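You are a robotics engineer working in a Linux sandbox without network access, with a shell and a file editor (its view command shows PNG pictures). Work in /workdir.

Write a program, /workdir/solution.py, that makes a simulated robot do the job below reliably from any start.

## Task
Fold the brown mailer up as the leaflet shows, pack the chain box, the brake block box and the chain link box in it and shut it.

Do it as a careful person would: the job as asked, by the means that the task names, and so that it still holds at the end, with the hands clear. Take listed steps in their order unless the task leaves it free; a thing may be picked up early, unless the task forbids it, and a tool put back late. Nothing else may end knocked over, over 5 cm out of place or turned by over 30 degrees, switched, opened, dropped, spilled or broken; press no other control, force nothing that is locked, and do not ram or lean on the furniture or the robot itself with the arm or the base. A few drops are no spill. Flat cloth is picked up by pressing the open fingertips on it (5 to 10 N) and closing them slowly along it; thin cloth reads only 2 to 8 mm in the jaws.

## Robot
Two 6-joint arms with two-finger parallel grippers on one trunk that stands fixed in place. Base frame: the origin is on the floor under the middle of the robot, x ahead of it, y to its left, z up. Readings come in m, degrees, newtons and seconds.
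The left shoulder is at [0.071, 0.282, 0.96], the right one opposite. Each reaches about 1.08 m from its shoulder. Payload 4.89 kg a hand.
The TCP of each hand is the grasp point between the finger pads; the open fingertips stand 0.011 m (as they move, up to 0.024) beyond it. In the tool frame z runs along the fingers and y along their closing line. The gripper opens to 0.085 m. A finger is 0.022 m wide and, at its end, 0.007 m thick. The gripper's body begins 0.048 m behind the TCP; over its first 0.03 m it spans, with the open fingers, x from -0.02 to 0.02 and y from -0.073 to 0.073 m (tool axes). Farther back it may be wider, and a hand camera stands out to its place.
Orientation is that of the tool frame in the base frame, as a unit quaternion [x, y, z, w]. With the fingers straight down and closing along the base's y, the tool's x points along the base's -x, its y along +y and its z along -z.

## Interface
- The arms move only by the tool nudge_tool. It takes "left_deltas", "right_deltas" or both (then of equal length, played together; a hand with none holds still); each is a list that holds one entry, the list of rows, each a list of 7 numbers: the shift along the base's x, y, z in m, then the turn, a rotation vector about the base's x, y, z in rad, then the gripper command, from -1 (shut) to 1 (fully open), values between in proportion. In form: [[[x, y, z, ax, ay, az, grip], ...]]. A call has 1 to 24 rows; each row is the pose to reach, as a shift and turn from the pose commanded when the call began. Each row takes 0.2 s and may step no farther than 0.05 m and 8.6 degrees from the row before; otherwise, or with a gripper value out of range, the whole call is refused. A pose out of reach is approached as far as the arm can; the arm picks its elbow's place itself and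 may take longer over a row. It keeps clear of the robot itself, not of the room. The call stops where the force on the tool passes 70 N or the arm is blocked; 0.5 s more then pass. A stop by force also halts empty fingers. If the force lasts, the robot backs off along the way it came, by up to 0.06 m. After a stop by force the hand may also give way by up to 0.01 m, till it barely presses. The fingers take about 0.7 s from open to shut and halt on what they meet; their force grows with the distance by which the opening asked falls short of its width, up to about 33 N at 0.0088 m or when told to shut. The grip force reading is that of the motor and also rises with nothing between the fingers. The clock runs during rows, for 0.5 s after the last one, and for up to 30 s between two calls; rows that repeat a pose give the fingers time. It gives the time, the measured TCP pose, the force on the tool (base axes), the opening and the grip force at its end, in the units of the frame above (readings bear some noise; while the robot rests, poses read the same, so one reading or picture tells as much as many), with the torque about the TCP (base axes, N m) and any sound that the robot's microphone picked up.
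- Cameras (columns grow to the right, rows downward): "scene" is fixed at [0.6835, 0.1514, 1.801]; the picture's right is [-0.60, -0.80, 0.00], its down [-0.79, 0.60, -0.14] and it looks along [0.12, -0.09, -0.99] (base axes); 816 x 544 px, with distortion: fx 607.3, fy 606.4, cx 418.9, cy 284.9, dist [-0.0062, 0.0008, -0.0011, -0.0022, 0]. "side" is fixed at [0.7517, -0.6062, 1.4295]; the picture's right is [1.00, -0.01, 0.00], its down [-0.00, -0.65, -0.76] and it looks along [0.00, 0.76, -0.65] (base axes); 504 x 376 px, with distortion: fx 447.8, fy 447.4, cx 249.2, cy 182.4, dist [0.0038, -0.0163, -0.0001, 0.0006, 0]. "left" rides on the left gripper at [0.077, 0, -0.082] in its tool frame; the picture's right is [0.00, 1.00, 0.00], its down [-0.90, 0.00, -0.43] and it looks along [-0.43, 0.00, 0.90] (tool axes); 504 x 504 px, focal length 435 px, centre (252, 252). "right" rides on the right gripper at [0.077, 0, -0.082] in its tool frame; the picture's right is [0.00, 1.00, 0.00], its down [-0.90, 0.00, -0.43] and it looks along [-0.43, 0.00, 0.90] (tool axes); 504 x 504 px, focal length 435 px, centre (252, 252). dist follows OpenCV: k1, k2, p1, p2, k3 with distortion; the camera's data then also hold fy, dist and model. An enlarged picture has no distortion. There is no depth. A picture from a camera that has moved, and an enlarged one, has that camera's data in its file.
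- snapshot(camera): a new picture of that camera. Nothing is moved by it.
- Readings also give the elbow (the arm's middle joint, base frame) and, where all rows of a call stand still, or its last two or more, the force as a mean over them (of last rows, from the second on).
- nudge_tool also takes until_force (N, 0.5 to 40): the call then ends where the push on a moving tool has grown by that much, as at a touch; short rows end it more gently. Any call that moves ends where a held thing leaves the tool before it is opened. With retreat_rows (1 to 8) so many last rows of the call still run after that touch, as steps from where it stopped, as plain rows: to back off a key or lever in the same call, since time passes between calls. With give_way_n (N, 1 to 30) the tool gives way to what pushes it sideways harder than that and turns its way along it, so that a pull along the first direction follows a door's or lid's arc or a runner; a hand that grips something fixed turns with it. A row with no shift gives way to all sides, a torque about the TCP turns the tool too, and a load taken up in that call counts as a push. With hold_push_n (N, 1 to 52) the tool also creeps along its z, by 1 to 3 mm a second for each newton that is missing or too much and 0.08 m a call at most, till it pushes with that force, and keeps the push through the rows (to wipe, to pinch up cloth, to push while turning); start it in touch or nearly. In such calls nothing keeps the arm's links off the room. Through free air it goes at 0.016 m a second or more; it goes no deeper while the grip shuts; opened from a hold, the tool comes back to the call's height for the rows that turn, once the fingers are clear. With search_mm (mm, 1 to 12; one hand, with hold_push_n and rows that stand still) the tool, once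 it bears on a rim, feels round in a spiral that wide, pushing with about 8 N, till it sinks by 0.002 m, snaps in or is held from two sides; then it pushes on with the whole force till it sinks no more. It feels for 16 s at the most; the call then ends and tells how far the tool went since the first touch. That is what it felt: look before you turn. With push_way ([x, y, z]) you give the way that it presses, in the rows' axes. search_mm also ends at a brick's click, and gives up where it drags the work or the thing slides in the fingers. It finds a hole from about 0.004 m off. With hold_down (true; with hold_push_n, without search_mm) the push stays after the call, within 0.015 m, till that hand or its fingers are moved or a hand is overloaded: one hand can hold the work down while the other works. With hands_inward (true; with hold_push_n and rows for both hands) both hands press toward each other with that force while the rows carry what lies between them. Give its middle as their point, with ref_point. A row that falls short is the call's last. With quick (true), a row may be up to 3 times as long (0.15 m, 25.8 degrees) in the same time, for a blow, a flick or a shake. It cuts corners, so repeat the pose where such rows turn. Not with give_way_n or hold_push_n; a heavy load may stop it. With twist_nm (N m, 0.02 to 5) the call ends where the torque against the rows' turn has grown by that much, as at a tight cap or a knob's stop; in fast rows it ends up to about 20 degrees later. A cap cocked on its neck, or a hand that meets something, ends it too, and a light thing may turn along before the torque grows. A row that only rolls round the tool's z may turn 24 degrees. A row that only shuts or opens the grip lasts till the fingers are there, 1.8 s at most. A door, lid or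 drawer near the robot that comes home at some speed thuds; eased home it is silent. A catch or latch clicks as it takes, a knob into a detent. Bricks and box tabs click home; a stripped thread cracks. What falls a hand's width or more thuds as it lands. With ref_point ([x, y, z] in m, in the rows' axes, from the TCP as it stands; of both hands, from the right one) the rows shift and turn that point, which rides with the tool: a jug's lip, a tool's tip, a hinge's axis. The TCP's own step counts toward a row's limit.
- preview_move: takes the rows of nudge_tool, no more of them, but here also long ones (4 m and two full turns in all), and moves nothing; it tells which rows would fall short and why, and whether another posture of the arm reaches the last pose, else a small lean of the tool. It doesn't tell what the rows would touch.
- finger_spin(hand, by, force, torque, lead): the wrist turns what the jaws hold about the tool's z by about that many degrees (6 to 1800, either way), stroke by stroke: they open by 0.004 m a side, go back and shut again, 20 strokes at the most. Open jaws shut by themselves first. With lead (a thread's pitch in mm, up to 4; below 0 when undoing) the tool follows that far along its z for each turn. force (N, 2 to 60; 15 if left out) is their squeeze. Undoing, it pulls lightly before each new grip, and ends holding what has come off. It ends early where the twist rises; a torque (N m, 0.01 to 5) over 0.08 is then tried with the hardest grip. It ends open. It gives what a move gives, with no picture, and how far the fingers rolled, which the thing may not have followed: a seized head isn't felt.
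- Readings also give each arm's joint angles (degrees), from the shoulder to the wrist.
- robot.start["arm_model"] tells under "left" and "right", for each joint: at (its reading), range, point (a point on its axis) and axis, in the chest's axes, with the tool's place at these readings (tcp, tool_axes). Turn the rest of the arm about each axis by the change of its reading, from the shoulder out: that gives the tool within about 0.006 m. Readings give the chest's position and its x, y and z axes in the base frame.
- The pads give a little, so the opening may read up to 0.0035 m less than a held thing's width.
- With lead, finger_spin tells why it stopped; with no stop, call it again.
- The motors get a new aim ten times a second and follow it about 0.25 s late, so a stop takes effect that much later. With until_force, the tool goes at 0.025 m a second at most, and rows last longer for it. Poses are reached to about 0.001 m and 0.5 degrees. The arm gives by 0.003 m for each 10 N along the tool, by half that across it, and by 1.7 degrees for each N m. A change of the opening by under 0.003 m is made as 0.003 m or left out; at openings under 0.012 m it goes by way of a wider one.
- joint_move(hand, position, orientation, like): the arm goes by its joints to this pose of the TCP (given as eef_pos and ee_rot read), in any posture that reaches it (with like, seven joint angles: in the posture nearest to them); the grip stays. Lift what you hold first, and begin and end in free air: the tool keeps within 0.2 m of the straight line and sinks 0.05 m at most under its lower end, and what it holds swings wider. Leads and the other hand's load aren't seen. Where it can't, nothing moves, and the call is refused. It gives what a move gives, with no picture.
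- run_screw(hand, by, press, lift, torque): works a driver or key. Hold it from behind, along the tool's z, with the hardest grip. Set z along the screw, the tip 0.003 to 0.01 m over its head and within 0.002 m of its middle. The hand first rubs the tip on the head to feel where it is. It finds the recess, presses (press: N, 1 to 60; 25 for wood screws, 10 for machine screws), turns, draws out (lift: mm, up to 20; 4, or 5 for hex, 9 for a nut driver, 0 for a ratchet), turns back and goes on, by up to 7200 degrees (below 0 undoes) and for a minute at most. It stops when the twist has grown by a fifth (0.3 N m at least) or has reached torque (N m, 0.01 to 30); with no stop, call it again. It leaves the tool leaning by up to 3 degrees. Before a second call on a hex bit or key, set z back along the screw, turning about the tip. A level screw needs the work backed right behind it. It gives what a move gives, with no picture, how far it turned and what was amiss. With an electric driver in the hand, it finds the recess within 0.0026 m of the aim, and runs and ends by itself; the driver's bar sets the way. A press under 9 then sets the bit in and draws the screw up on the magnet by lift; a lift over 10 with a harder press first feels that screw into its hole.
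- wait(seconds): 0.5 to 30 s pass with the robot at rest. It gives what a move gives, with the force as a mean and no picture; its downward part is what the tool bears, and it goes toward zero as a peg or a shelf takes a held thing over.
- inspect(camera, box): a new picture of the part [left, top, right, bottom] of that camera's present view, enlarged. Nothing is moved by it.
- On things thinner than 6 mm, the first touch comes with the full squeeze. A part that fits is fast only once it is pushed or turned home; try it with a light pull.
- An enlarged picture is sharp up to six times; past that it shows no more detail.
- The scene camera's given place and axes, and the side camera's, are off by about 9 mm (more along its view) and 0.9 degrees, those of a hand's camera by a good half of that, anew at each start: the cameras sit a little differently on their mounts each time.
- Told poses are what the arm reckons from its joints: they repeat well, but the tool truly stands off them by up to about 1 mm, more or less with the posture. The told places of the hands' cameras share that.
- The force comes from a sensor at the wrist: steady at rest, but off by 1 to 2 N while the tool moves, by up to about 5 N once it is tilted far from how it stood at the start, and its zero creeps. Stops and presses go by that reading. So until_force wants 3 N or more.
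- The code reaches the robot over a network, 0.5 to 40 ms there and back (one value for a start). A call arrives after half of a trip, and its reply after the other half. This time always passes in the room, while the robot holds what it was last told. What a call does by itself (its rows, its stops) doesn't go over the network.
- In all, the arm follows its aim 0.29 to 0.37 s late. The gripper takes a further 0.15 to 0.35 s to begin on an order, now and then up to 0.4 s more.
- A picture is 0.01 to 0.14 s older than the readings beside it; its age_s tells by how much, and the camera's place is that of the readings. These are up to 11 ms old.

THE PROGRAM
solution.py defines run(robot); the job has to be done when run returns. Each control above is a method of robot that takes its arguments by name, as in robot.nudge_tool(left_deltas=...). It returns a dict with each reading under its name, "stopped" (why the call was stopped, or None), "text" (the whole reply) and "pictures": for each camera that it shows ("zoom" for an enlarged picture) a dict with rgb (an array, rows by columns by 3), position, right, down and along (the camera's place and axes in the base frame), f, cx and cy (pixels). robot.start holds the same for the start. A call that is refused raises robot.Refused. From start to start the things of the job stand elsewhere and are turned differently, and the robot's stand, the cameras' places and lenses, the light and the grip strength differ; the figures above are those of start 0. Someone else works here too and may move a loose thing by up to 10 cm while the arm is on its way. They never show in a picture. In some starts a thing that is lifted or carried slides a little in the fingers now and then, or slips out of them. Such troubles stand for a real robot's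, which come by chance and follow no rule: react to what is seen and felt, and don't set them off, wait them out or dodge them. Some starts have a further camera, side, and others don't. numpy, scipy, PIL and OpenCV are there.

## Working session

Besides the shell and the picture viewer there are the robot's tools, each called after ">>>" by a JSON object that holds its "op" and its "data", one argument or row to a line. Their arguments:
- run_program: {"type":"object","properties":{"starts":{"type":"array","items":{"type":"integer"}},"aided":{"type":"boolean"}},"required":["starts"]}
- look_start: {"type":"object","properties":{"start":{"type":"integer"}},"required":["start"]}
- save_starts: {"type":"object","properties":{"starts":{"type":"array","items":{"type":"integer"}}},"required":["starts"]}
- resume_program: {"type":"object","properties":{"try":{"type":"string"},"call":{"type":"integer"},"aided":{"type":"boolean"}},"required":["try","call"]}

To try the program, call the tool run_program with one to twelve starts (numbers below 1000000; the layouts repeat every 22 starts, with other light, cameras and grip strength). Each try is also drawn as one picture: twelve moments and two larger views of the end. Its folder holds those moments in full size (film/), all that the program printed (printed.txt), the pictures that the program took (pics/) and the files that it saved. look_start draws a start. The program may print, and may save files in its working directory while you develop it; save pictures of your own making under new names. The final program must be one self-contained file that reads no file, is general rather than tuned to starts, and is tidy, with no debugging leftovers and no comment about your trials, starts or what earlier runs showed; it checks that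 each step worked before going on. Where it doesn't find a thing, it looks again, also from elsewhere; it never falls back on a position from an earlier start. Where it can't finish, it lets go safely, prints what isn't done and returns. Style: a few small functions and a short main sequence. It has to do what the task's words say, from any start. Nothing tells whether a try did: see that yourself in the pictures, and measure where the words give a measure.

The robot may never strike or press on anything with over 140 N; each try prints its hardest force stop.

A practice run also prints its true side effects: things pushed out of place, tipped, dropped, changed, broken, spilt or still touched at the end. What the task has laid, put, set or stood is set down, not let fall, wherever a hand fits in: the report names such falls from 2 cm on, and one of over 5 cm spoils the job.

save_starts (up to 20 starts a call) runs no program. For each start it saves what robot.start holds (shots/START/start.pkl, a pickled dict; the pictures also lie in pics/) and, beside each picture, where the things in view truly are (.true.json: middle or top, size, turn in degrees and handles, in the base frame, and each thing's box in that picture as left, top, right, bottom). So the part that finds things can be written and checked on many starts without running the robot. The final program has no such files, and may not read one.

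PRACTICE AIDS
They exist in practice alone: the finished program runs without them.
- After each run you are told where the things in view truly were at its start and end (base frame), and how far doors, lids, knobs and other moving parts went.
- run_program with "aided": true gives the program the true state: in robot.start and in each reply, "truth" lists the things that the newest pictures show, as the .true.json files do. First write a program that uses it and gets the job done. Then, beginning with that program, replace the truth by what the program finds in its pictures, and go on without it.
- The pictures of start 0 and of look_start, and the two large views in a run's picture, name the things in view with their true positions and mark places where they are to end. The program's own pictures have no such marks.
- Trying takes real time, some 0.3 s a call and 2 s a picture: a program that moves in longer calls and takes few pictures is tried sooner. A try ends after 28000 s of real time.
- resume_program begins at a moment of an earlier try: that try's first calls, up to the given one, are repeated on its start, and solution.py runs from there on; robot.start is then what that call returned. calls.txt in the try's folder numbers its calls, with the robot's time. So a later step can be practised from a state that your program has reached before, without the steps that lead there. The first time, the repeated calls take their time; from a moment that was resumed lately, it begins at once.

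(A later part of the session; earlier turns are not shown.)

```bash
cd /workdir && ls && cat mk.sh && wc -l src/*.py && cat src/a_head.py src/b_model.py
```

```text
G
L
M
drop.py
dry.py
dv.py
e1.py
ed.py
ev.py
exp.py
fin.py
lib.py
mk.sh
old_preset.py
ops.py
pics
rect.py
res.py
runs
shots
solution.py
src
start0
t1.py
t2.py
t3.py
t4.py
t5.py
tmp
truth.py
#!/bin/sh
# mk.sh: final build; mk.sh dev: with logging; mk.sh exp: with logging and exp.py's run
cd /workdir; case "$1" in dev) cat src/[a-z]_*.py;; exp) cat src/[a-z]_*.py exp.py;; *) cat src/[a-y]_*.py;; esac > solution.py
   92 src/a_head.py
   85 src/b_model.py
  224 src/c_vision.py
  179 src/d_rig.py
  380 src/e_steps.py
  162 src/f_pack.py
  110 src/g_main.py
   69 src/z_dev.py
 1301 total
"""Fold the flat mailer, pack the three cartons in it and shut it.

Lengths are in mm and angles in degrees. The steps work in the mailer's frame:
its origin is on the table under the middle of the mailer's floor, X runs
toward the lid, Y to the left and Z up.
"""
import contextlib
import itertools
import re

import cv2
import numpy as np
from scipy.optimize import least_squares
from scipy.spatial import cKDTree
from scipy.spatial.transform import Rotation as Rot

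TABLE = 740.0
HANDS = ('left', 'right')
SIDE = {'left': 1, 'right': -1}
OTHER = {'left': 'right', 'right': 'left'}
EX, EY, EZ = np.eye(3)


class Failed(Exception):
    """A step did not work."""


class Lost(Failed):
    """A carton is not in sight, or no longer in the fingers."""


def need(condition, complaint, trouble=Failed):
    if not condition:
        raise trouble(complaint)


# ---------------------------------------------------------------- geometry

def vec(*values):
    return np.array(values, float)


def unit(v):
    return np.asarray(v, float) / np.linalg.norm(v, axis=-1, keepdims=True)


def sin(angle):
    return np.sin(np.radians(angle))


def cos(angle):
    return np.cos(np.radians(angle))


def turn(axis, angle):
    return Rot.from_rotvec(unit(axis) * np.radians(angle))


def place(pose, points):
    """Base coordinates of points given in a frame (x, y, yaw) on the table."""
    x, y, yaw = pose
    return np.asarray(points) @ turn(EZ, yaw).as_matrix().T + (x, y, TABLE)


def unplace(pose, points):
    x, y, yaw = pose
    return (points - vec(x, y, TABLE)) @ turn(EZ, yaw).as_matrix()


def rectangle(x0, x1, y0, y1):
    return np.array([(x0, y0), (x1, y0), (x1, y1), (x0, y1)], float)


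def rim(outline, z, step):
    """Points round a convex outline at height z, and their outward normals."""
    points, normals = [], []
    for a, b in zip(outline, np.roll(outline, -1, 0)):
        normal = unit((b[1] - a[1], a[0] - b[0], 0))
        normal *= np.sign(normal[:2] @ (a - outline.mean(0)))
        count = round(np.linalg.norm(b - a) / step)
        points += [(*(a + (b - a) * (i + .5) / count), z) for i in range(count)]
        normals += [normal] * count
    return np.array(points), np.array(normals)


def within(outline, points, margin=0.0):
    """Which points lie in a convex outline that is grown by the margin."""
    normals = unit((np.roll(outline, -1, 0) - outline)[:, ::-1] * (1, -1))
    normals *= np.sign(normals[0] @ (outline[0] - outline.mean(0)))
    return (points[..., :2] @ normals.T < (outline * normals).sum(1) + margin).all(-1)


# -------------------------------------------------------- the mailer's shape

def die_cut():
    """The flat blank's panels as name: (parent, way outward, crease's place, outline)."""
    half_tuck = [(238, 77), (282.5, 77), (291, 75.3), (298, 70.6), (302.8, 63.4), (304.5, 55)]
    ear = np.array([(57.5, 90), (126, 90), (124, 117), (110, 141), (62, 141), (58, 137)])
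    wing = np.array([(131, 82), (134.5, 100), (142, 113), (156, 128), (178, 145), (209, 145), (231.5, 82)])
    inner = np.array([(-53.5, 173.1), (53.5, 173.1), (50.5, 242), (-50.5, 242)])
    panels = {
        'floor': (None, EX, 0, rectangle(-56.5, 56.5, -93.3, 93.3)),
        'front wall': ('floor', -EX, 56.5, rectangle(-127.5, -56.5, -90, 90)),
        'back wall': ('floor', EX, 56.5, rectangle(56.5, 129.6, -90, 90)),
        'lid': ('back wall', EX, 129.6, rectangle(129.6, 238, -82, 82)),
        'tuck flap': ('lid', EX, 238, np.array(half_tuck + [(x, -y) for x, y in half_tuck[::-1]]))}
    for side, s in SIDE.items():
        panels.update({
            f'{side} front ear': ('front wall', s * EY, 90, ear * (-1, s)),
            f'{side} back ear': ('back wall', s * EY, 90, ear * (1, s)),
            f'{side} wing': ('lid', s * EY, 82, wing * (1, s)),
            f'{side} outer wall': ('floor', s * EY, 93.3, rectangle(-57.5, 57.5, s * 93.3, s * 166.3)),
            f'{side} wall top': (f'{side} outer wall', s * EY, 166.3,
                                 rectangle(-53.5, 53.5, s * 166.3, s * 173.1)),
            f'{side} inner wall': (f'{side} wall top', s * EY, 173.1, inner * (1, s))})
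    return panels


CARD = 3.0
PANELS = die_cut()
SLOTS = [rectangle(x - 11.5, x + 11.5, y - 2.3, y + 2.3) for x in (-29.5, 29.5) for y in (-86, 86)]


def blank_rim(step):
    """Points and normals along the flat blank's outline."""
    points, normals = map(np.vstack, zip(*(rim(p[3], CARD, step) for p in PANELS.values())))
    free = ~np.any([within(p[3], points + 5 * normals) for p in PANELS.values()], 0)
    return points[free], normals[free]


def folded(folds):
    """Each panel's rotation and shift from where it lies in the flat blank."""
    moves = {None: (np.eye(3), np.zeros(3))}
    for name, (parent, way, crease, _) in PANELS.items():
        rotation, shift = moves[parent]
        fold = turn(np.cross(way, EZ), folds.get(name, 0)).as_matrix()
        pivot = way * crease + EZ * CARD / 2
        moves[name] = rotation @ fold, rotation @ (pivot - fold @ pivot) + shift
    return moves


def panel_edges(name):
    """Middles and directions of short pieces of a panel's edges, and the crease that each lies on."""
    outlines = [PANELS[name][3]] + (SLOTS if name == 'floor' else [])
    middles, normals = map(np.vstack, zip(*(rim(o, z, 12) for o in outlines for z in (0, CARD))))
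    creases = np.full(len(middles), -1)
    for i, (other, (parent, way, crease, outline)) in enumerate(PANELS.items()):
        if parent and name in (other, parent):
            creases[(abs(middles @ way - crease) < .1) & within(outline, middles, 1)] = i
    middles -= normals * ((creases >= 0) * middles[:, 2] / 2)[:, None]
    return middles, np.cross(EZ, normals), creases


EDGES = {name: panel_edges(name) for name in PANELS}


def visible_edges(moves, folds, eye):
    """The pieces of cut edges and of bent creases that no panel hides from the eye."""
    shown = np.array([abs(folds.get(name, 0)) > 25 for name in PANELS] + [True])
    pieces = [(middles[shown[creases]] @ moves[name][0].T + moves[name][1], ways[shown[creases]] @ moves[name][0].T)
              for name, (middles, ways, creases) in EDGES.items()]
    middles, ways = map(np.vstack, zip(*pieces))
    for name, (*_, outline) in PANELS.items():
        rotation, shift = moves[name]
        near, far = (middles - shift) @ rotation, (eye - shift) @ rotation
        part = (CARD / 2 - near[:, 2]) / (far[2] - near[:, 2] + 1e-9)
        hidden = (part > 0) & (part < 1) & within(outline, near + part[:, None] * (far - near))
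        middles, ways = middles[~hidden], ways[~hidden]
    return middles, ways


BOARD = 9.0
CARTONS = {'chain box': ((115, 52, 18), 'blue'),
           'brake block box': ((85, 48, 18), 'red'),
           'chain link box': ((66, 42, 17), 'green')}
```

```bash
cd /workdir && cat src/f_pack.py src/g_main.py && cat res.py drop.py
```

```text
# ------------------------------------------------------------------ packing

OVER_CARTONS, OVER_WALLS = 48, 98  # heights of the fingertips while they carry


def slide_box(rig, hand, distance):
    """Slide the box to the left by the wall that the hand clamps."""
    rig.go(hand, at(rig.tip(hand)))
    rig.shift(hand, rig.frame.inv().apply(EY * distance), speed=60)
    rig.pose = rig.pose + EY * distance
    rig.press(hand, 15, hold_down=True)


def out_of_reach(rig):
    """By how much the box stands too far left for the right hand to reach into it."""
    x, y = rig.pose[:2] - ARM_AXIS['right']
    return max(0, y - np.sqrt(880 ** 2 - x ** 2))


def search_carton(rig, name):
    """Rough pose of a carton: by the overhead camera, else by the hand's, at last round where that hand was."""
    below = place(rig.pose, rig.tip('right'))[:2], 180
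    for camera, (middle, radius), least in (('scene', RIGHT_REACH, .6), ('right', RIGHT_REACH, .6),
                                            ('right', below, .3)):
        if camera == 'scene':
            park(rig, ['right'])
        else:
            rot = rig.frame.inv() * leaning('right', 10, 10)
            rig.go('right', viewpoint(unplace(rig.pose, vec(*middle, TABLE)), rot, 350 + radius / 2), at())
        pose, score = find_carton(rig.snapshot(camera), name, BOARD, middle, radius, 3)
        if score > least:
            return pose
    raise Lost(f'the {name} is not in sight')


def spot_carton(rig, name, levels):
    """Pose, match and level of a carton that lies under the right hand."""
    view, below = rig.snapshot('right'), place(rig.pose, rig.tip('right'))
    return max(((*find_carton(view, name, level, below, 60, 1.5), level) for level in levels),
               key=lambda found: found[1])


def footprint(rig, name, pose):
    """Points round a carton, in the mailer's frame."""
    length, width, _ = CARTONS[name][0]
    return unplace(rig.pose, place(pose, rim(rectangle(-length / 2, length / 2, -width / 2, width / 2), 0, 5)[0]))


def in_mailer(rig, name, pose):
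    return within(PANELS['floor'][3], footprint(rig, name, pose), 5).all()


def over_carton(rig, pose, height, gap=None):
    """The waypoint at this height on the way down to a carton."""
    rot = rig.frame.inv() * outreach('right', pose) * turn(EZ, (pose[2] + 70) % 180 - 70) * DOWN
    fingers = rot.apply(EZ)
    return at(unplace(rig.pose, place(pose, EZ * 18)) + fingers * (height - 18) / fingers[2], rot, gap)


def shove_carton(rig, name, pose, axis, distance, height=BOARD + 6):
    """Push a carton lengthwise (axis 0) or crosswise (1) toward the middle of the reach; gives its new pose."""
    way = turn(EZ, pose[2] + 90 * axis).apply(EX)
    way *= np.copysign(1, way[:2] @ (RIGHT_REACH[0] - pose[:2]))
    behind = pose - way * (CARTONS[name][0][axis] / 2 + 10)
    start, end = behind - way * 12, behind + way * distance
    rig.go('right', over_carton(rig, pose, height + 45), over_carton(rig, start, height + 45, 0), *jaws(0))
    rig.go('right', over_carton(rig, start, height), until_force=4, speed=22)
    rig.go('right', over_carton(rig, end, max(height, rig.tip('right')[2] + 1)), speed=40)
    rig.go('right', over_carton(rig, end - way * 8, height + 45))
    return pose + way * distance


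def close_in(rig, name, pose):
    """Bring the open fingers just over a carton, looking on the way; gives its pose and level."""
    level = BOARD
    for height, care in ((100, {}), (34, {'until_force': 5, 'speed': 24})):
        free = rig.go('right', over_carton(rig, pose, level + height, CARTONS[name][0][1] + 20), at(), **care)
        pose, score, level = spot_carton(rig, name, (0, BOARD, 18, BOARD + 18))
        need(score > .3, f'the {name} is not under the hand', Lost)
        if score < .8 or not free:
            shove_carton(rig, name, pose, 1, 50, 36)  # topples one that stands on edge
            raise Lost(f'the {name} does not lie flat under the hand')
    rig.go('right', over_carton(rig, pose, level + 30))
    return pose, level


def pick_carton(rig, name, pose, clearance):
    """Feel for what the carton lies on, grip it this far above that and lift it; gives where it lay."""
    def slant():
        return abs(rig.rot['right'].apply(EY)[2])

    if footprint(rig, name, pose)[:, 1].mean() > -175 and out_of_reach(rig) < 40:
        slide_box(rig, 'left', 90)
    pose, level = close_in(rig, name, pose)
    if slant() > sin(9.5):
        too_far = np.linalg.norm(pose[:2] - ARM_AXIS['right']) - 910
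        pose, level = close_in(rig, name, shove_carton(rig, name, pose, 1, too_far))
    rig.go('right', over_carton(rig, pose, level if level > BOARD else -3), until_force=4, speed=18)
    tip, raised = rig.tip('right'), slant() * rig.gap['right'] / 2
    if tip[2] - raised > max(level, BOARD) + 5:
        shove_carton(rig, name, pose, 0, 85)
        raise Lost(f'the fingers had no room round the {name}')
    height = min(tip[2] - raised, level) + clearance - .4 * raised
    rig.go('right', at((*tip[:2], max(tip[2] + 1.5, height))), *jaws(CARTONS[name][0][1] - 4, 4))
    rig.loaded = True
    rig.go('right', over_carton(rig, pose, OVER_CARTONS), speed=100)
    return pose


def carry_route(rig, yaw):
    """Waypoints from where a carton was lifted, low and round the lid's right wing, to over the mailer."""
    (x, y, z), rot, _ = rig.aimed('right')
    return [at((x, min(y, -245), z), rot), at((10, -245, z), turn(EZ, yaw) * DOWN),
            at((-4, -185, OVER_WALLS)), at((-4, -10, OVER_WALLS))]


def set_down(rig, spot):
    """Lower the carton till it is borne and let it go; False if something stops it well above the spot."""
    above = rig.aimed('right')[0]
    rig.go('right', spot, until_force=8, speed=22)
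    if rig.tip('right')[2] < min(spot[0][2] + 30, 55):
        rig.loaded = False
        rig.go('right', at(rig.tip('right')), *jaws(rig.opening('right') + 6, 4))
    rig.go('right', at(above), at(), speed=100)
    return not rig.loaded


def lay_in_mailer(rig, name, origin, level, yaw):
    """Carry the held carton into the mailer; if there is no room for it, put it back."""
    if out_of_reach(rig) > 40:
        rig.shift('right', EY * min(0, -320 - rig.tip('right')[1]))
        slide_box(rig, 'left', -out_of_reach(rig))
    route = carry_route(rig, yaw)
    rig.go('right', *route)
    if not set_down(rig, at((0, -10, level))):
        rig.go('right', *route[::-1], over_carton(rig, origin, OVER_CARTONS))
        need(set_down(rig, over_carton(rig, origin, 0)), f'the {name} cannot be set down')
    pose, score, _ = spot_carton(rig, name, [level])
    need(score > .7 and in_mailer(rig, name, pose), f'the {name} is not seen in the mailer', Lost)


def leave_mailer(rig):
    """Raise the right hand and take it out from under the lid."""
    x, y, z = rig.aimed('right')[0]
    rig.go('right', at((x, y, max(z, 125))), at((x - 20, min(y, -170), max(z, 125))))


def pack(rig, name, level, yaw, clearance):
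    """Lay a carton in the mailer at this level, finding it anew whenever it was moved or has slipped."""
    for _ in range(8):
        try:
            pose = search_carton(rig, name)
            if not in_mailer(rig, name, pose):
                lay_in_mailer(rig, name, pick_carton(rig, name, pose, clearance), level, yaw)
            return
        except Lost as trouble:
            print(f'Looking again: {trouble}.')
        finally:
            leave_mailer(rig)
    raise Failed(f'the {name} is not packed')


# -------------------------------------------------------------- the sequence

def raise_ends(rig):
    fold(rig, 'left', 'back wall', 55, raise_back_wall)
    pin(rig, 'right', 25, -20, leaning('right', 35, 5))
    fold(rig, 'left', 'front wall', 80, raise_front_wall)


def fold_ears(rig):
    """Each hand folds the ears on its side and creases its inner wall, while the other holds the floor down."""
    for hand in HANDS:
        fold(rig, hand, f'{hand} front ear', 90, fold_ear, -1)
        fold(rig, hand, f'{hand} back ear', 90, fold_ear, 1)
        fold(rig, hand, f'{hand} inner wall', 89, crease_inner_wall)
        rig.shift(OTHER[hand], EZ * 100)
        if hand == 'left':
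            rig.move({'left': [at((-30, 150, 130), leaning('left', 20), 0)], 'right': [at((0, -190, 120))]})
            rig.go('left', at((0, 10, 110)))
            pin(rig, 'left', 0, 8, leaning('left', 20))
        look(rig, 'right')


def lock_sides(rig):
    hold_back_wall(rig)
    fold(rig, 'right', 'lid', -15, lean_lid_back)
    right_front_wall(rig)
    raise_outer_wall(rig, 'right')
    roll_side(rig, 'right')
    rig.press('right', 30, hold_down=True)
    prop_front_wall(rig)
    lock_side(rig, 'right')
    grip_wall(rig, 'right')
    rig.go('left', at((-95, 60, 55)))
    look(rig, 'left')
    raise_outer_wall(rig, 'left')
    roll_side(rig, 'left')
    lock_side(rig, 'left')
    seat_side(rig, 'right')
    grip_wall(rig, 'right')
    unclamp(rig, 'left')


def change_hands(rig, holder):
    clamp(rig, holder)
    unclamp(rig, OTHER[holder])
    look(rig, OTHER[holder])


def pack_cartons(rig):
    slide_box(rig, 'right', -out_of_reach(rig))
    look(rig, 'left')
    change_hands(rig, 'left')
    pack(rig, 'chain box', CARD, 90, 9.5)
    pack(rig, 'brake block box', CARD + 18, 0, 2)
    pack(rig, 'chain link box', CARD + 36, 0, 2)
    look(rig, 'right')


def shut_mailer(rig):
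    fold(rig, 'right', 'right wing', 94, crease_wing)
    change_hands(rig, 'right')
    fold(rig, 'left', 'tuck flap', 61, crease_tuck_flap)
    fold(rig, 'left', 'left wing', 94, crease_wing)
    unclamp(rig, 'right')
    look(rig, 'right')
    fold(rig, 'left', 'lid', 90, shut_lid)
    need(rig.folds['lid'] > 84, 'the lid does not stay shut')


def let_go(rig):
    """Set down what is carried, open the fingers and take both hands clear."""
    def release(hand):
        rig.sync(hand)
        if rig.loaded:
            set_down(rig, at(rig.tip(hand) * (1, 1, 0)))
        rig.go(hand, at(rig.tip(hand)), *jaws(min(85, rig.opening(hand) + 15)))

    def back_out(hand):
        rig.shift(hand, -rig.aimed(hand)[1].apply(EZ * 70), speed=80)

    def rise(hand):
        x, y, z = rig.tip(hand)
        rig.go(hand, at((min(x, 0), y, max(z, 240))), speed=100)

    for hand in reversed(HANDS):
        for move in (release, back_out, rise) if rig.tip(hand)[2] < 280 else ():
            with contextlib.suppress(Failed, rig.robot.Refused):
                move(hand)
        with contextlib.suppress(Failed, rig.robot.Refused):
            park(rig, [hand])


STAGES = {'finding the mailer': survey,
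          'raising its front and back walls': raise_ends,
          'folding its ears in': fold_ears,
          'locking its side walls': lock_sides,
          'packing the three boxes': pack_cartons,
          'shutting the lid': shut_mailer}


def run(robot):
    rig, left_to_do = Rig(robot), list(STAGES)
    try:
        while left_to_do:
            STAGES[left_to_do[0]](rig)
            left_to_do.pop(0)
        print('The mailer is folded, packed and shut.')
    except (Failed, robot.Refused) as trouble:
        print(f"Stopped: {trouble}. Not done: {', '.join(left_to_do)}.")
    let_go(rig)
"""res.py RUN CALL 'bearing hands' 'statements': build solution.py to resume RUN at CALL (a nudge call) with the Rig's state"""
import sys,glob,pickle,subprocess
run,call,bearing,code=sys.argv[1],int(sys.argv[2]),sys.argv[3].split(),sys.argv[4]
E={}
for f in sorted(glob.glob(f'/workdir/runs/{run}/v_*_look.pkl')):
    d=pickle.load(open(f,'rb')); E.update({c:e.tolist() for c,_,e in d['views']})
    if int(f.split('/v_')[1][:3])<=call: last=d
pose,folds=last['fit']
subprocess.run(['sh','/workdir/mk.sh','dev'])
open("/workdir/solution.py","a").write(open("/workdir/drop.py").read()+f'''
def run(robot):
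    robot.start['pictures']={{c:robot.snapshot(camera=c)['pictures'][c] for c in ('scene','left','right')}}
    rig=Rig(robot); rig.pose=vec(*{pose.tolist()}); rig.folds={ {k:float(v) for k,v in folds.items()} }
    rig.errors={{c:vec(*e) for c,e in {E}.items()}}; rig.bearing=set({bearing})
    for h in rig.bearing: rig.gap[h]=0
    if rig.folds.get('right wall top',0)>60: rig.loose-={{'front wall','back wall'}}
    try:
        {code}
    except (Failed,robot.Refused) as e: print('FAILED',e)
    let_go(rig)
''')
def shots(rig,name,tag):
    t=rig.robot.truth[name]; c=vec(*t['centre'])*1000; m=unplace(rig.pose,c); views=[]
    rig.go('right',at((*rig.tip('right')[:2],170)))
    for yaw,across,ahead in ((0,0,0),(45,25,10)):
        rig.go('right',viewpoint(m,turn(EZ,yaw)*leaning('right',across,ahead),300),at()); views.append(rig.snapshot('right'))
    park(rig,['right']); views.append(rig.close_up('scene',c,150)); t=rig.robot.truth[name]
    say('DROP',tag,name,unplace(rig.pose,vec(*t['centre'])*1000),t['yaw'],t['tilt'],t['foot_top_z']); dump(rig,views,'drop',name=name)
def drop(rig,name,yaw,clear,x,y,z,way=(0,1,0)):
    pose=search_carton(rig,name,True); pick_carton(rig,name,pose,clear); rig.loaded=False
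    p=vec(x,y,z); w=vec(*way)*30; g=rig.gap['right']; sq=turn(EZ,yaw)*DOWN
    rig.go('right',at((*rig.tip('right')[:2],z)),at(p-2*w,sq)); rig.go('right',at(p-w,gap=g+9),at(p),at(p+w),at(p+2*w))
    shots(rig,name,(x,y,z))
```

```bash
cd /workdir && cat src/c_vision.py src/d_rig.py
```

```text
# ------------------------------------------------------------------ vision

class View:
    """A picture with its camera; error is how that camera is off its given place."""

    def __init__(self, camera, data, error, gap=None):
        self.camera, self.data, self.error = camera, data, error
        self.rgb = np.asarray(data['rgb'], np.float32)
        self.shade = np.log(cv2.GaussianBlur(self.rgb.mean(2), (0, 0), .8) + 12)
        if gap is not None:
            rows, columns = np.indices(self.shade.shape)
            fingers = rows > np.where(abs(abs(columns - data['cx']) - 1.8 * gap) < 65, 265, 355)
            self.shade[fingers] = np.nan
        self.slope = np.dstack(np.gradient(self.shade)[::-1])

    def stand(self):
        axes = np.array([self.data[k] for k in ('right', 'down', 'along')], float).T
        position = 1000 * np.asarray(self.data['position']) + axes @ self.error[:3]
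        return position, axes @ Rot.from_rotvec(np.radians(self.error[3:])).as_matrix()

    def project(self, points):
        position, axes = self.stand()
        local = (points - position) @ axes
        x, y = np.moveaxis(local[..., :2] / np.maximum(local[..., 2:], 1), -1, 0)
        if self.data.get('dist') is not None:
            k1, k2, p1, p2, k3 = self.data['dist']
            r = x * x + y * y
            grow = 1 + r * (k1 + r * (k2 + r * k3))
            x, y = (x * grow + 2 * p1 * x * y + p2 * (r + 2 * x * x),
                    y * grow + 2 * p2 * x * y + p1 * (r + 2 * y * y))
        return np.stack([self.data['cx'] + self.data['f'] * x,
                         self.data['cy'] + self.data.get('fy', self.data['f']) * y], -1) - .5

    def sample(self, image, points):
        """The image's values at a grid of base points; NaN outside the picture."""
        pixels = self.project(points).astype(np.float32)
        return cv2.remap(image, pixels, None, cv2.INTER_LINEAR, borderValue=(np.nan,) * 3)


def table_grid(x0, x1, y0, y1, step, height):
    """Level grid of base points; x grows along its columns and y along its rows."""
    x, y = np.meshgrid(np.arange(x0, x1, step), np.arange(y0, y1, step))
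    return np.dstack([x, y, np.full(x.shape, TABLE + height)])


def slopes(image, faint):
    """Gradient of an image, its length levelled off toward 1 above faint."""
    slope = np.nan_to_num(np.dstack(np.gradient(image)[::-1]))
    return (slope / np.sqrt((slope ** 2).sum(2, keepdims=True) + faint ** 2)).astype(np.float32)


def best_fit(grid, field, stencil, yaws):
    """Slide and turn a stencil, which gives points and their weights for a yaw, over a field on the grid."""
    step, found = grid[0, 1, 0] - grid[0, 0, 0], []
    for yaw in yaws:
        points, weights = stencil(yaw)
        cells = np.rint(turn(EZ, yaw).apply(points)[:, :2] / step).astype(int)
        left, top = cells.min(0)
        image = np.zeros((*(np.ptp(cells, axis=0)[::-1] + 1), field.shape[2]), np.float32)
        np.add.at(image, (cells[:, 1] - top, cells[:, 0] - left), weights)
        _, score, _, (column, row) = cv2.minMaxLoc(cv2.matchTemplate(field, image, cv2.TM_CCORR))
        found.append((score, (*grid[row - top, column - left, :2], yaw)))
    score, pose = max(found)
    return np.array(pose), score


def find_blank(view):
    """Pose of the pale flat blank anywhere on the table, and how well it matches."""
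    grid = table_grid(200, 1350, -600, 900, 4, CARD)
    shade = view.sample(cv2.GaussianBlur(view.shade, (0, 0), 1), grid)
    points, normals = blank_rim(4)
    return best_fit(grid, slopes(cv2.GaussianBlur(shade, (0, 0), 1), .03),
                    lambda yaw: (points, -turn(EZ, yaw).apply(normals)[:, :2] / len(points)), range(-180, 180, 2))


def find_carton(view, name, level, middle, radius, step):
    """Pose of a carton that lies at this level near the middle, and how well its colour and outline match."""
    (length, width, height), colour = CARTONS[name]
    x, y, reach = *middle[:2], radius + length / 2 + 45
    grid = table_grid(x - reach, x + reach, y - reach, y + reach, step, level + height)
    red, green, blue = np.moveaxis(np.log(view.sample(cv2.GaussianBlur(view.rgb, (0, 0), .8), grid) + 12), 2, 0)
    tint = {'red': np.minimum(red + blue - 2 * green, red - blue),
            'green': np.minimum(green - red + .1, green - blue),
            'blue': np.minimum(blue - red, 2 * (blue - green))}[colour]
    across, along = np.moveaxis(slopes(cv2.GaussianBlur(red - blue, (0, 0), .8), .04 * step), 2, 0)
    field = np.dstack([across ** 2, along ** 2, 2 * across * along, np.nan_to_num(np.clip(tint / .15 - .4, 0, 1))])
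    outline = rectangle(-length / 2, length / 2, -width / 2, width / 2)
    edge, normals = rim(outline, 0, step)
    area = table_grid(-90, 90, -60, 60, step, 0).reshape(-1, 3)
    area = area[within(outline, area, 24)]
    face, ring = within(outline, area), ~within(outline, area, 10)
    weights = np.zeros((len(edge) + len(area), 4))
    weights[len(edge):, 3] = face / face.sum() - 2 * ring / ring.sum()

    def stencil(yaw):
        a, b, _ = turn(EZ, yaw).apply(normals).T
        weights[:len(edge), :3] = np.column_stack([a * a, b * b, a * b]) / len(edge)
        return np.vstack([edge, area]), weights

    return best_fit(grid, field, stencil, np.arange(0, 180, step + 1))


def trace(view, points, normals, span):
    """Pixels where the picture darkens most along the normals, and which of them are clear."""
    offsets = np.linspace(-span, span, 81)
    shade = view.sample(view.shade, points[:, None] + offsets[:, None] * normals[:, None])
    size = np.linalg.norm(view.project(points + normals) - view.project(points), axis=1) * span / 40
    drop = -cv2.GaussianBlur(np.gradient(shade, axis=1), (41, 1), .6 / np.median(size)) / size[:, None]
    peak = np.nan_to_num(drop).argmax(1)
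    clear = (drop.max(1) > .03) & (peak % 80 > 0)
    return view.project(points + offsets[peak, None] * normals), clear


def calibrate(views):
    """Fit the cameras' errors and the flat blank's pose together to its outline; gives the pose."""
    points, normals = blank_rim(4)
    points = points + 1.2 * normals  # blur makes a pale thing look larger
    found = [(view, *find_blank(view)) for view in views]
    pose = np.median([own for _, own, _ in found], 0)
    poses = {view: own for view, own, _ in found if (abs(own - pose) < (70, 70, 8)).all()}
    need({view.camera for view in poses} >= {'scene', *HANDS} and len(poses) >= len(views) - 2,
         'the cameras do not agree on where the blank lies')
    errors = {view.camera: view.error for view in poses}

    def misfit(values):
        terms = []
        for (camera, error), value in zip(errors.items(), values[3:].reshape(-1, 6)):
            error[:] = value
            terms.append(value / (4, 4, 8, .4, .4, .4) * (2 if camera in HANDS else 1))
        for view, pixels, across, clear in traces:
            terms.append(((view.project(place(values[:3], points[clear])) - pixels) * across).sum(1))
        return np.concatenate(terms)

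    for span, scale in ((9, 4), (5, 1), (3, .5)):
        traces = []
        for view, own in poses.items():
            edge, outward = place(own, points), turn(EZ, own[2]).apply(normals)
            pixels, clear = trace(view, edge, outward, span)
            along = unit(view.project(edge + np.cross(EZ, outward)) - view.project(edge))
            traces.append((view, pixels[clear], along[clear, ::-1] * (1, -1), clear))
        values = np.concatenate([pose, *errors.values()])
        for loss in ('soft_l1', 'cauchy'):
            values = least_squares(misfit, values, loss=loss, f_scale=scale, x_scale='jac').x
        misfit(values)
        pose = values[:3]
        poses = dict.fromkeys(poses, pose)
    return pose


def contrast(view, middles, ways):
    """How plainly each piece of edge shows in the picture: above 0 if it does, below 0 if not."""
    pixels = view.project(middles)
    step = view.project(middles + 2.5 * ways) - pixels
    slope = sum(cv2.remap(view.slope, (pixels + k * step).astype(np.float32), None, cv2.INTER_LINEAR,
                          borderValue=(np.nan,) * 2) for k in range(-2, 3)) / 5
    across = abs((slope * unit(step + 1e-9)[..., ::-1] * (1, -1)).sum(-1))
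    return np.nan_to_num(across / np.hypot(np.linalg.norm(slope, axis=-1), .04)) ** 2 - .2 * np.isfinite(across)


def shares(view, middles, ways):
    """Weights by which pieces that fall on the same line in the picture count as one."""
    pixels = view.project(middles + np.linspace(-4.8, 4.8, 5)[:, None, None] * ways)
    size = view.data['f'] / np.linalg.norm(middles.mean(0) - view.stand()[0])
    tree = cKDTree(pixels.reshape(-1, 2) / size)
    near = cKDTree(pixels[2] / size).sparse_distance_matrix(tree, 3.6, output_type='ndarray')
    return 1.67 / np.maximum(1.67, np.bincount(near['i'], 1 - near['v'] / 3.6))


def match(views, pose, folds, offsets=np.zeros((1, 3))):
    """How much of the folded mailer's edges the views show, for each offset from the pose."""
    moves, total = folded(folds), 0
    for view in views:
        middles, ways = visible_edges(moves, folds, unplace(pose, view.stand()[0]))
        middles, ways = place(pose, middles), turn(EZ, pose[2]).apply(ways)
        weights = shares(view, middles, ways) * (1.5 if view.camera in HANDS else .9)
        total += contrast(view, middles + offsets[:, None], ways) @ weights
    return total


def fit_pose(views, pose, folds, span, step, turns):
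    offsets = table_grid(-span, span + .1, -span, span + .1, step, -TABLE).reshape(-1, 3)
    scores = np.array([match(views, pose + EZ * yaw, folds, offsets) for yaw in turns])
    i, j = np.unravel_index(scores.argmax(), scores.shape)
    return pose + offsets[j] + EZ * turns[i]


def fit_fold(views, pose, folds, name, angles):
    """The best of the angles for one crease; without evidence it stays near the expected one."""
    expected = folds.get(name, 0)
    return max(angles, key=lambda a: match(views, pose, {**folds, name: a})[0] - min(1.5, abs(a - expected) / 8))


def fit_mailer(views, pose, folds, loose, unsure, span):
    """Fit the mailer's pose and its loose folds; the unsure ones are searched over their whole range."""
    folds = dict(folds)
    pose = fit_pose(views, pose, folds, span, 2.5, np.linspace(-.25, .25, span // 5 * 2 + 1) * span)
    for name in unsure:
        folds[name] = fit_fold(views, pose, folds, name, np.arange(-36, 110, 1.5))
    for step in (1.2, .5):
        for name in loose:
            folds[name] = fit_fold(views, pose, folds, name, folds[name] + step * np.arange(-5, 6))
        pose = fit_pose(views, pose, folds, 4 * step, step, step * np.arange(-1.5, 2, .5))
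    return pose, folds


def clarity(views, pose, folds):
    """How plainly the edges show where they should be; those along X or those along Y, whichever show less."""
    shown, lengthwise = [], []
    for view in views:
        middles, ways = visible_edges(folded(folds), folds, unplace(pose, view.stand()[0]))
        values = contrast(view, place(pose, middles)[None], turn(EZ, pose[2]).apply(ways))[0]
        shown.extend(values[values != 0])
        lengthwise.extend(abs(ways[values != 0, 1]) < .7)
    return min(np.mean(shown, where=np.equal(lengthwise, kind)) for kind in (True, False))


def find_table_edge(view, y):
    """The x of the table's front edge near y, where the grey floor gives way to wood."""
    grid = table_grid(450, 800, y - 400, y + 250, 1, 0)[::10]
    warmth = view.sample(view.rgb[..., 0] - view.rgb[..., 2], grid)
    rise = np.nan_to_num(np.gradient(cv2.GaussianBlur(warmth, (15, 1), 2), axis=1))
    return grid[0, np.median(rise, 0).argmax(), 0]


# ---------------------------------------------------------------- the robot

def aim(fingers, camera_side):
    """Tool orientation from the way the fingers point and the side the camera is on."""
    z = unit(fingers)
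    y = unit(np.cross(z, camera_side))
    return Rot.from_matrix(np.column_stack([np.cross(y, z), y, z]))


DOWN = aim(-EZ, -EX)
ARM_AXIS = {hand: vec(60, s * 420) for hand, s in SIDE.items()}  # the uprights about which the arms swing
RIGHT_REACH = vec(830, -80), 340  # middle and half width of the part of the table that the right arm serves


def leaning(hand, across, ahead=0):
    """Fingers down, tilted toward the other hand and away from the robot."""
    return turn(EY, -ahead) * turn(EX, -SIDE[hand] * across) * DOWN


def outreach(hand, point):
    """The outward lean that a hand needs where the point lies at the end of its arm's reach."""
    outward = vec(*point[:2] - ARM_AXIS[hand], 0)
    return turn(np.cross(outward, EZ), np.clip((np.linalg.norm(outward) - 905) / 4.5, 0, 35))


def finger_length(gap):
    """How far the fingertips stand beyond the TCP."""
    return np.interp(gap, (0, 15, 25, 40, 55, 70, 85), (24, 24.2, 24, 22.7, 20.4, 16.7, 11))


def at(tip=None, rot=None, gap=None):
    """A waypoint for the fingertips in the mailer's frame; what is left out stays as it is."""
    return None if tip is None else np.array(tip, float), rot, gap


def jaws(gap, rows=3):
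    """Waypoints that set the opening and give the fingers time."""
    return [at(gap=gap)] * rows


class Rig:
    """The robot, with what it knows of its cameras and of the mailer."""

    def __init__(self, robot):
        self.robot, self.reply = robot, robot.start
        self.pose, self.folds = np.zeros(3), {}
        self.loose = {'front wall', 'back wall', 'lid', 'tuck flap'}
        self.errors = {camera: np.zeros(6) for camera in robot.start['pictures']}
        self.tcp, self.rot = {}, {}
        self.gap = {hand: min(85, self.opening(hand)) for hand in HANDS}
        self.clicks, self.loaded, self.bearing = 0, False, set()
        for hand in HANDS:
            self.sync(hand)

    @property
    def frame(self):
        return turn(EZ, self.pose[2])

    def opening(self, hand):
        return 1000 * self.reply[f'{hand}_opening']

    def force(self, hand):
        return self.frame.inv().apply(self.reply[f'{hand}_ft_force'])

    def sync(self, hand):
        """Work out the commanded pose from the readings, allowing for the arm's give."""
        force = np.array(self.reply[f'{hand}_ft_force'])
        rot = self.rot[hand] = Rot.from_quat(self.reply[f'{hand}_ee_rot'])
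        give = rot.apply(rot.inv().apply(force) * (.29, .29, .5)) * (np.linalg.norm(force) > 4)
        self.tcp[hand] = 1000 * np.array(self.reply[f'{hand}_eef_pos']) - give

    def aimed(self, hand):
        """The waypoint that the hand was last sent to."""
        tip = self.tcp[hand] + self.rot[hand].apply(EZ * finger_length(self.gap[hand]))
        return unplace(self.pose, tip), self.frame.inv() * self.rot[hand], self.gap[hand]

    def tip(self, hand):
        """Where the fingertips are measured to be."""
        fingers = Rot.from_quat(self.reply[f'{hand}_ee_rot']).apply(EZ * finger_length(self.opening(hand)))
        return unplace(self.pose, 1000 * np.array(self.reply[f'{hand}_eef_pos']) + fingers)

    def rows(self, paths, speed, spin):
        """Cut the hands' paths into rows of (TCP, orientation, opening) in the base frame."""
        rows, here = [], {hand: self.aimed(hand) for hand in paths}
        for goals in itertools.zip_longest(*paths.values(), fillvalue=at()):
            there = {hand: [old if new is None else new for old, new in zip(here[hand], goal)]
                     for hand, goal in zip(paths, goals)}
            swing = {hand: (there[hand][1] * here[hand][1].inv()).as_rotvec() for hand in paths}
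            seconds = max(max(np.linalg.norm(there[hand][0] - here[hand][0]) / speed,
                              np.degrees(np.linalg.norm(swing[hand])) / spin) for hand in paths)
            count = max(1, int(np.ceil(seconds / .2 - 1e-6)))
            for t in np.arange(1, count + 1) / count:
                row = {}
                for hand in paths:
                    tip, gap = (here[hand][i] + t * (there[hand][i] - here[hand][i]) for i in (0, 2))
                    rot = self.frame * Rot.from_rotvec(t * swing[hand]) * here[hand][1]
                    row[hand] = place(self.pose, tip) - rot.apply(EZ * finger_length(gap)), rot, gap
                rows.append(row)
            here = there
        return rows

    def send(self, rows, options):
        deltas = {f'{hand}_deltas': [[
            [*((tcp - self.tcp[hand]) / 1000).tolist(), *(rot * self.rot[hand].inv()).as_rotvec().tolist(),
             float(np.clip(gap / 42.5 - 1, -1, 1))] for tcp, rot, gap in (row[hand] for row in rows)]]
            for hand in rows[0]}
        self.reply = self.robot.nudge_tool(**deltas, **options)
        self.clicks += sum(line.count('click') for line in re.findall('heard:.*', self.reply['text']))
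        for hand, last in rows[-1].items():
            self.tcp[hand], self.rot[hand], self.gap[hand] = last

    def check_load(self):
        """Fingers that have reached the opening they were sent to hold no carton."""
        if self.loaded:
            self.loaded = self.opening('right') > self.gap['right'] + 1.5
            need(self.loaded, 'the carton is not in the fingers', Lost)

    def move(self, paths, speed=150, spin=40, **options):
        """Move hands through their waypoints. False tells that an awaited touch ended the move."""
        for hand in self.bearing & set(paths):
            self.sync(hand)
        self.bearing = self.bearing | set(paths) if 'hold_down' in options else self.bearing - set(paths)
        rows, restarts = self.rows(paths, speed, spin), 0
        while rows:
            self.send(rows[:24], options)
            text, done = self.reply['text'], 24
            halted = self.reply['stopped'] or 'out of reach' in text
            for hand in paths if halted else ():
                self.sync(hand)
            self.check_load()
            if halted:
                if 'as much as was asked' in text:
                    return False
                need('held thing' in text and restarts < 6, f"the arm stopped: {self.reply['stopped'] or 'out of reach'}")
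                done, restarts = int(re.search(r'in row (\d+)', text)[1]) - 1, restarts + 1
            rows = rows[done:]
        for hand in paths:
            off = np.linalg.norm(self.tip(hand) - self.aimed(hand)[0])
            if 'hold_push_n' in options or off > 2.2 and np.linalg.norm(self.force(hand)) < 4:
                self.sync(hand)
        return True

    def go(self, hand, *path, **options):
        return self.move({hand: path}, **options)

    def shift(self, hand, by, **options):
        return self.go(hand, at(self.aimed(hand)[0] + by), **options)

    def press(self, hand, force, rows=5, gap=None, **options):
        self.go(hand, *jaws(gap, rows), hold_push_n=force, push_way=[0, 0, -1], **options)

    def wait(self, seconds):
        self.reply = self.robot.wait(seconds=seconds)

    def snapshot(self, camera):
        data = self.robot.snapshot(camera=camera)['pictures'][camera]
        return View(camera, data, self.errors[camera], self.gap.get(camera))

    def close_up(self, camera, middle, radius):
        """An enlarged view from a fixed camera of the surroundings of a base point."""
        whole = View(camera, self.robot.start['pictures'][camera], self.errors[camera])
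        size = whole.data['f'] * radius / np.linalg.norm(middle - whole.stand()[0])
        box = np.clip(whole.project(middle) + vec(-size, size)[:, None], 0, whole.shade.shape[::-1])
        reply = self.robot.inspect(camera=camera, box=box.astype(int).ravel().tolist())
        return View(camera, reply['pictures']['zoom'], self.errors[camera])


def viewpoint(target, rot, distance):
    """The waypoint at which a hand's camera sees the target, above the shut fingers, from this far."""
    camera, sight = vec(77, 0, -82), vec(-.24, 0, .97)
    return at(target + rot.apply(EZ * finger_length(0) - camera - sight * distance), rot, 0)


def lookout(hand, bearing):
    """A hand's resting place in front of the mailer, from where its camera sees all of it."""
    s = SIDE[hand]
    return viewpoint(vec(10, s * 30, 40), turn(EZ, -s * bearing) * leaning(hand, 0, 20), 430)
```

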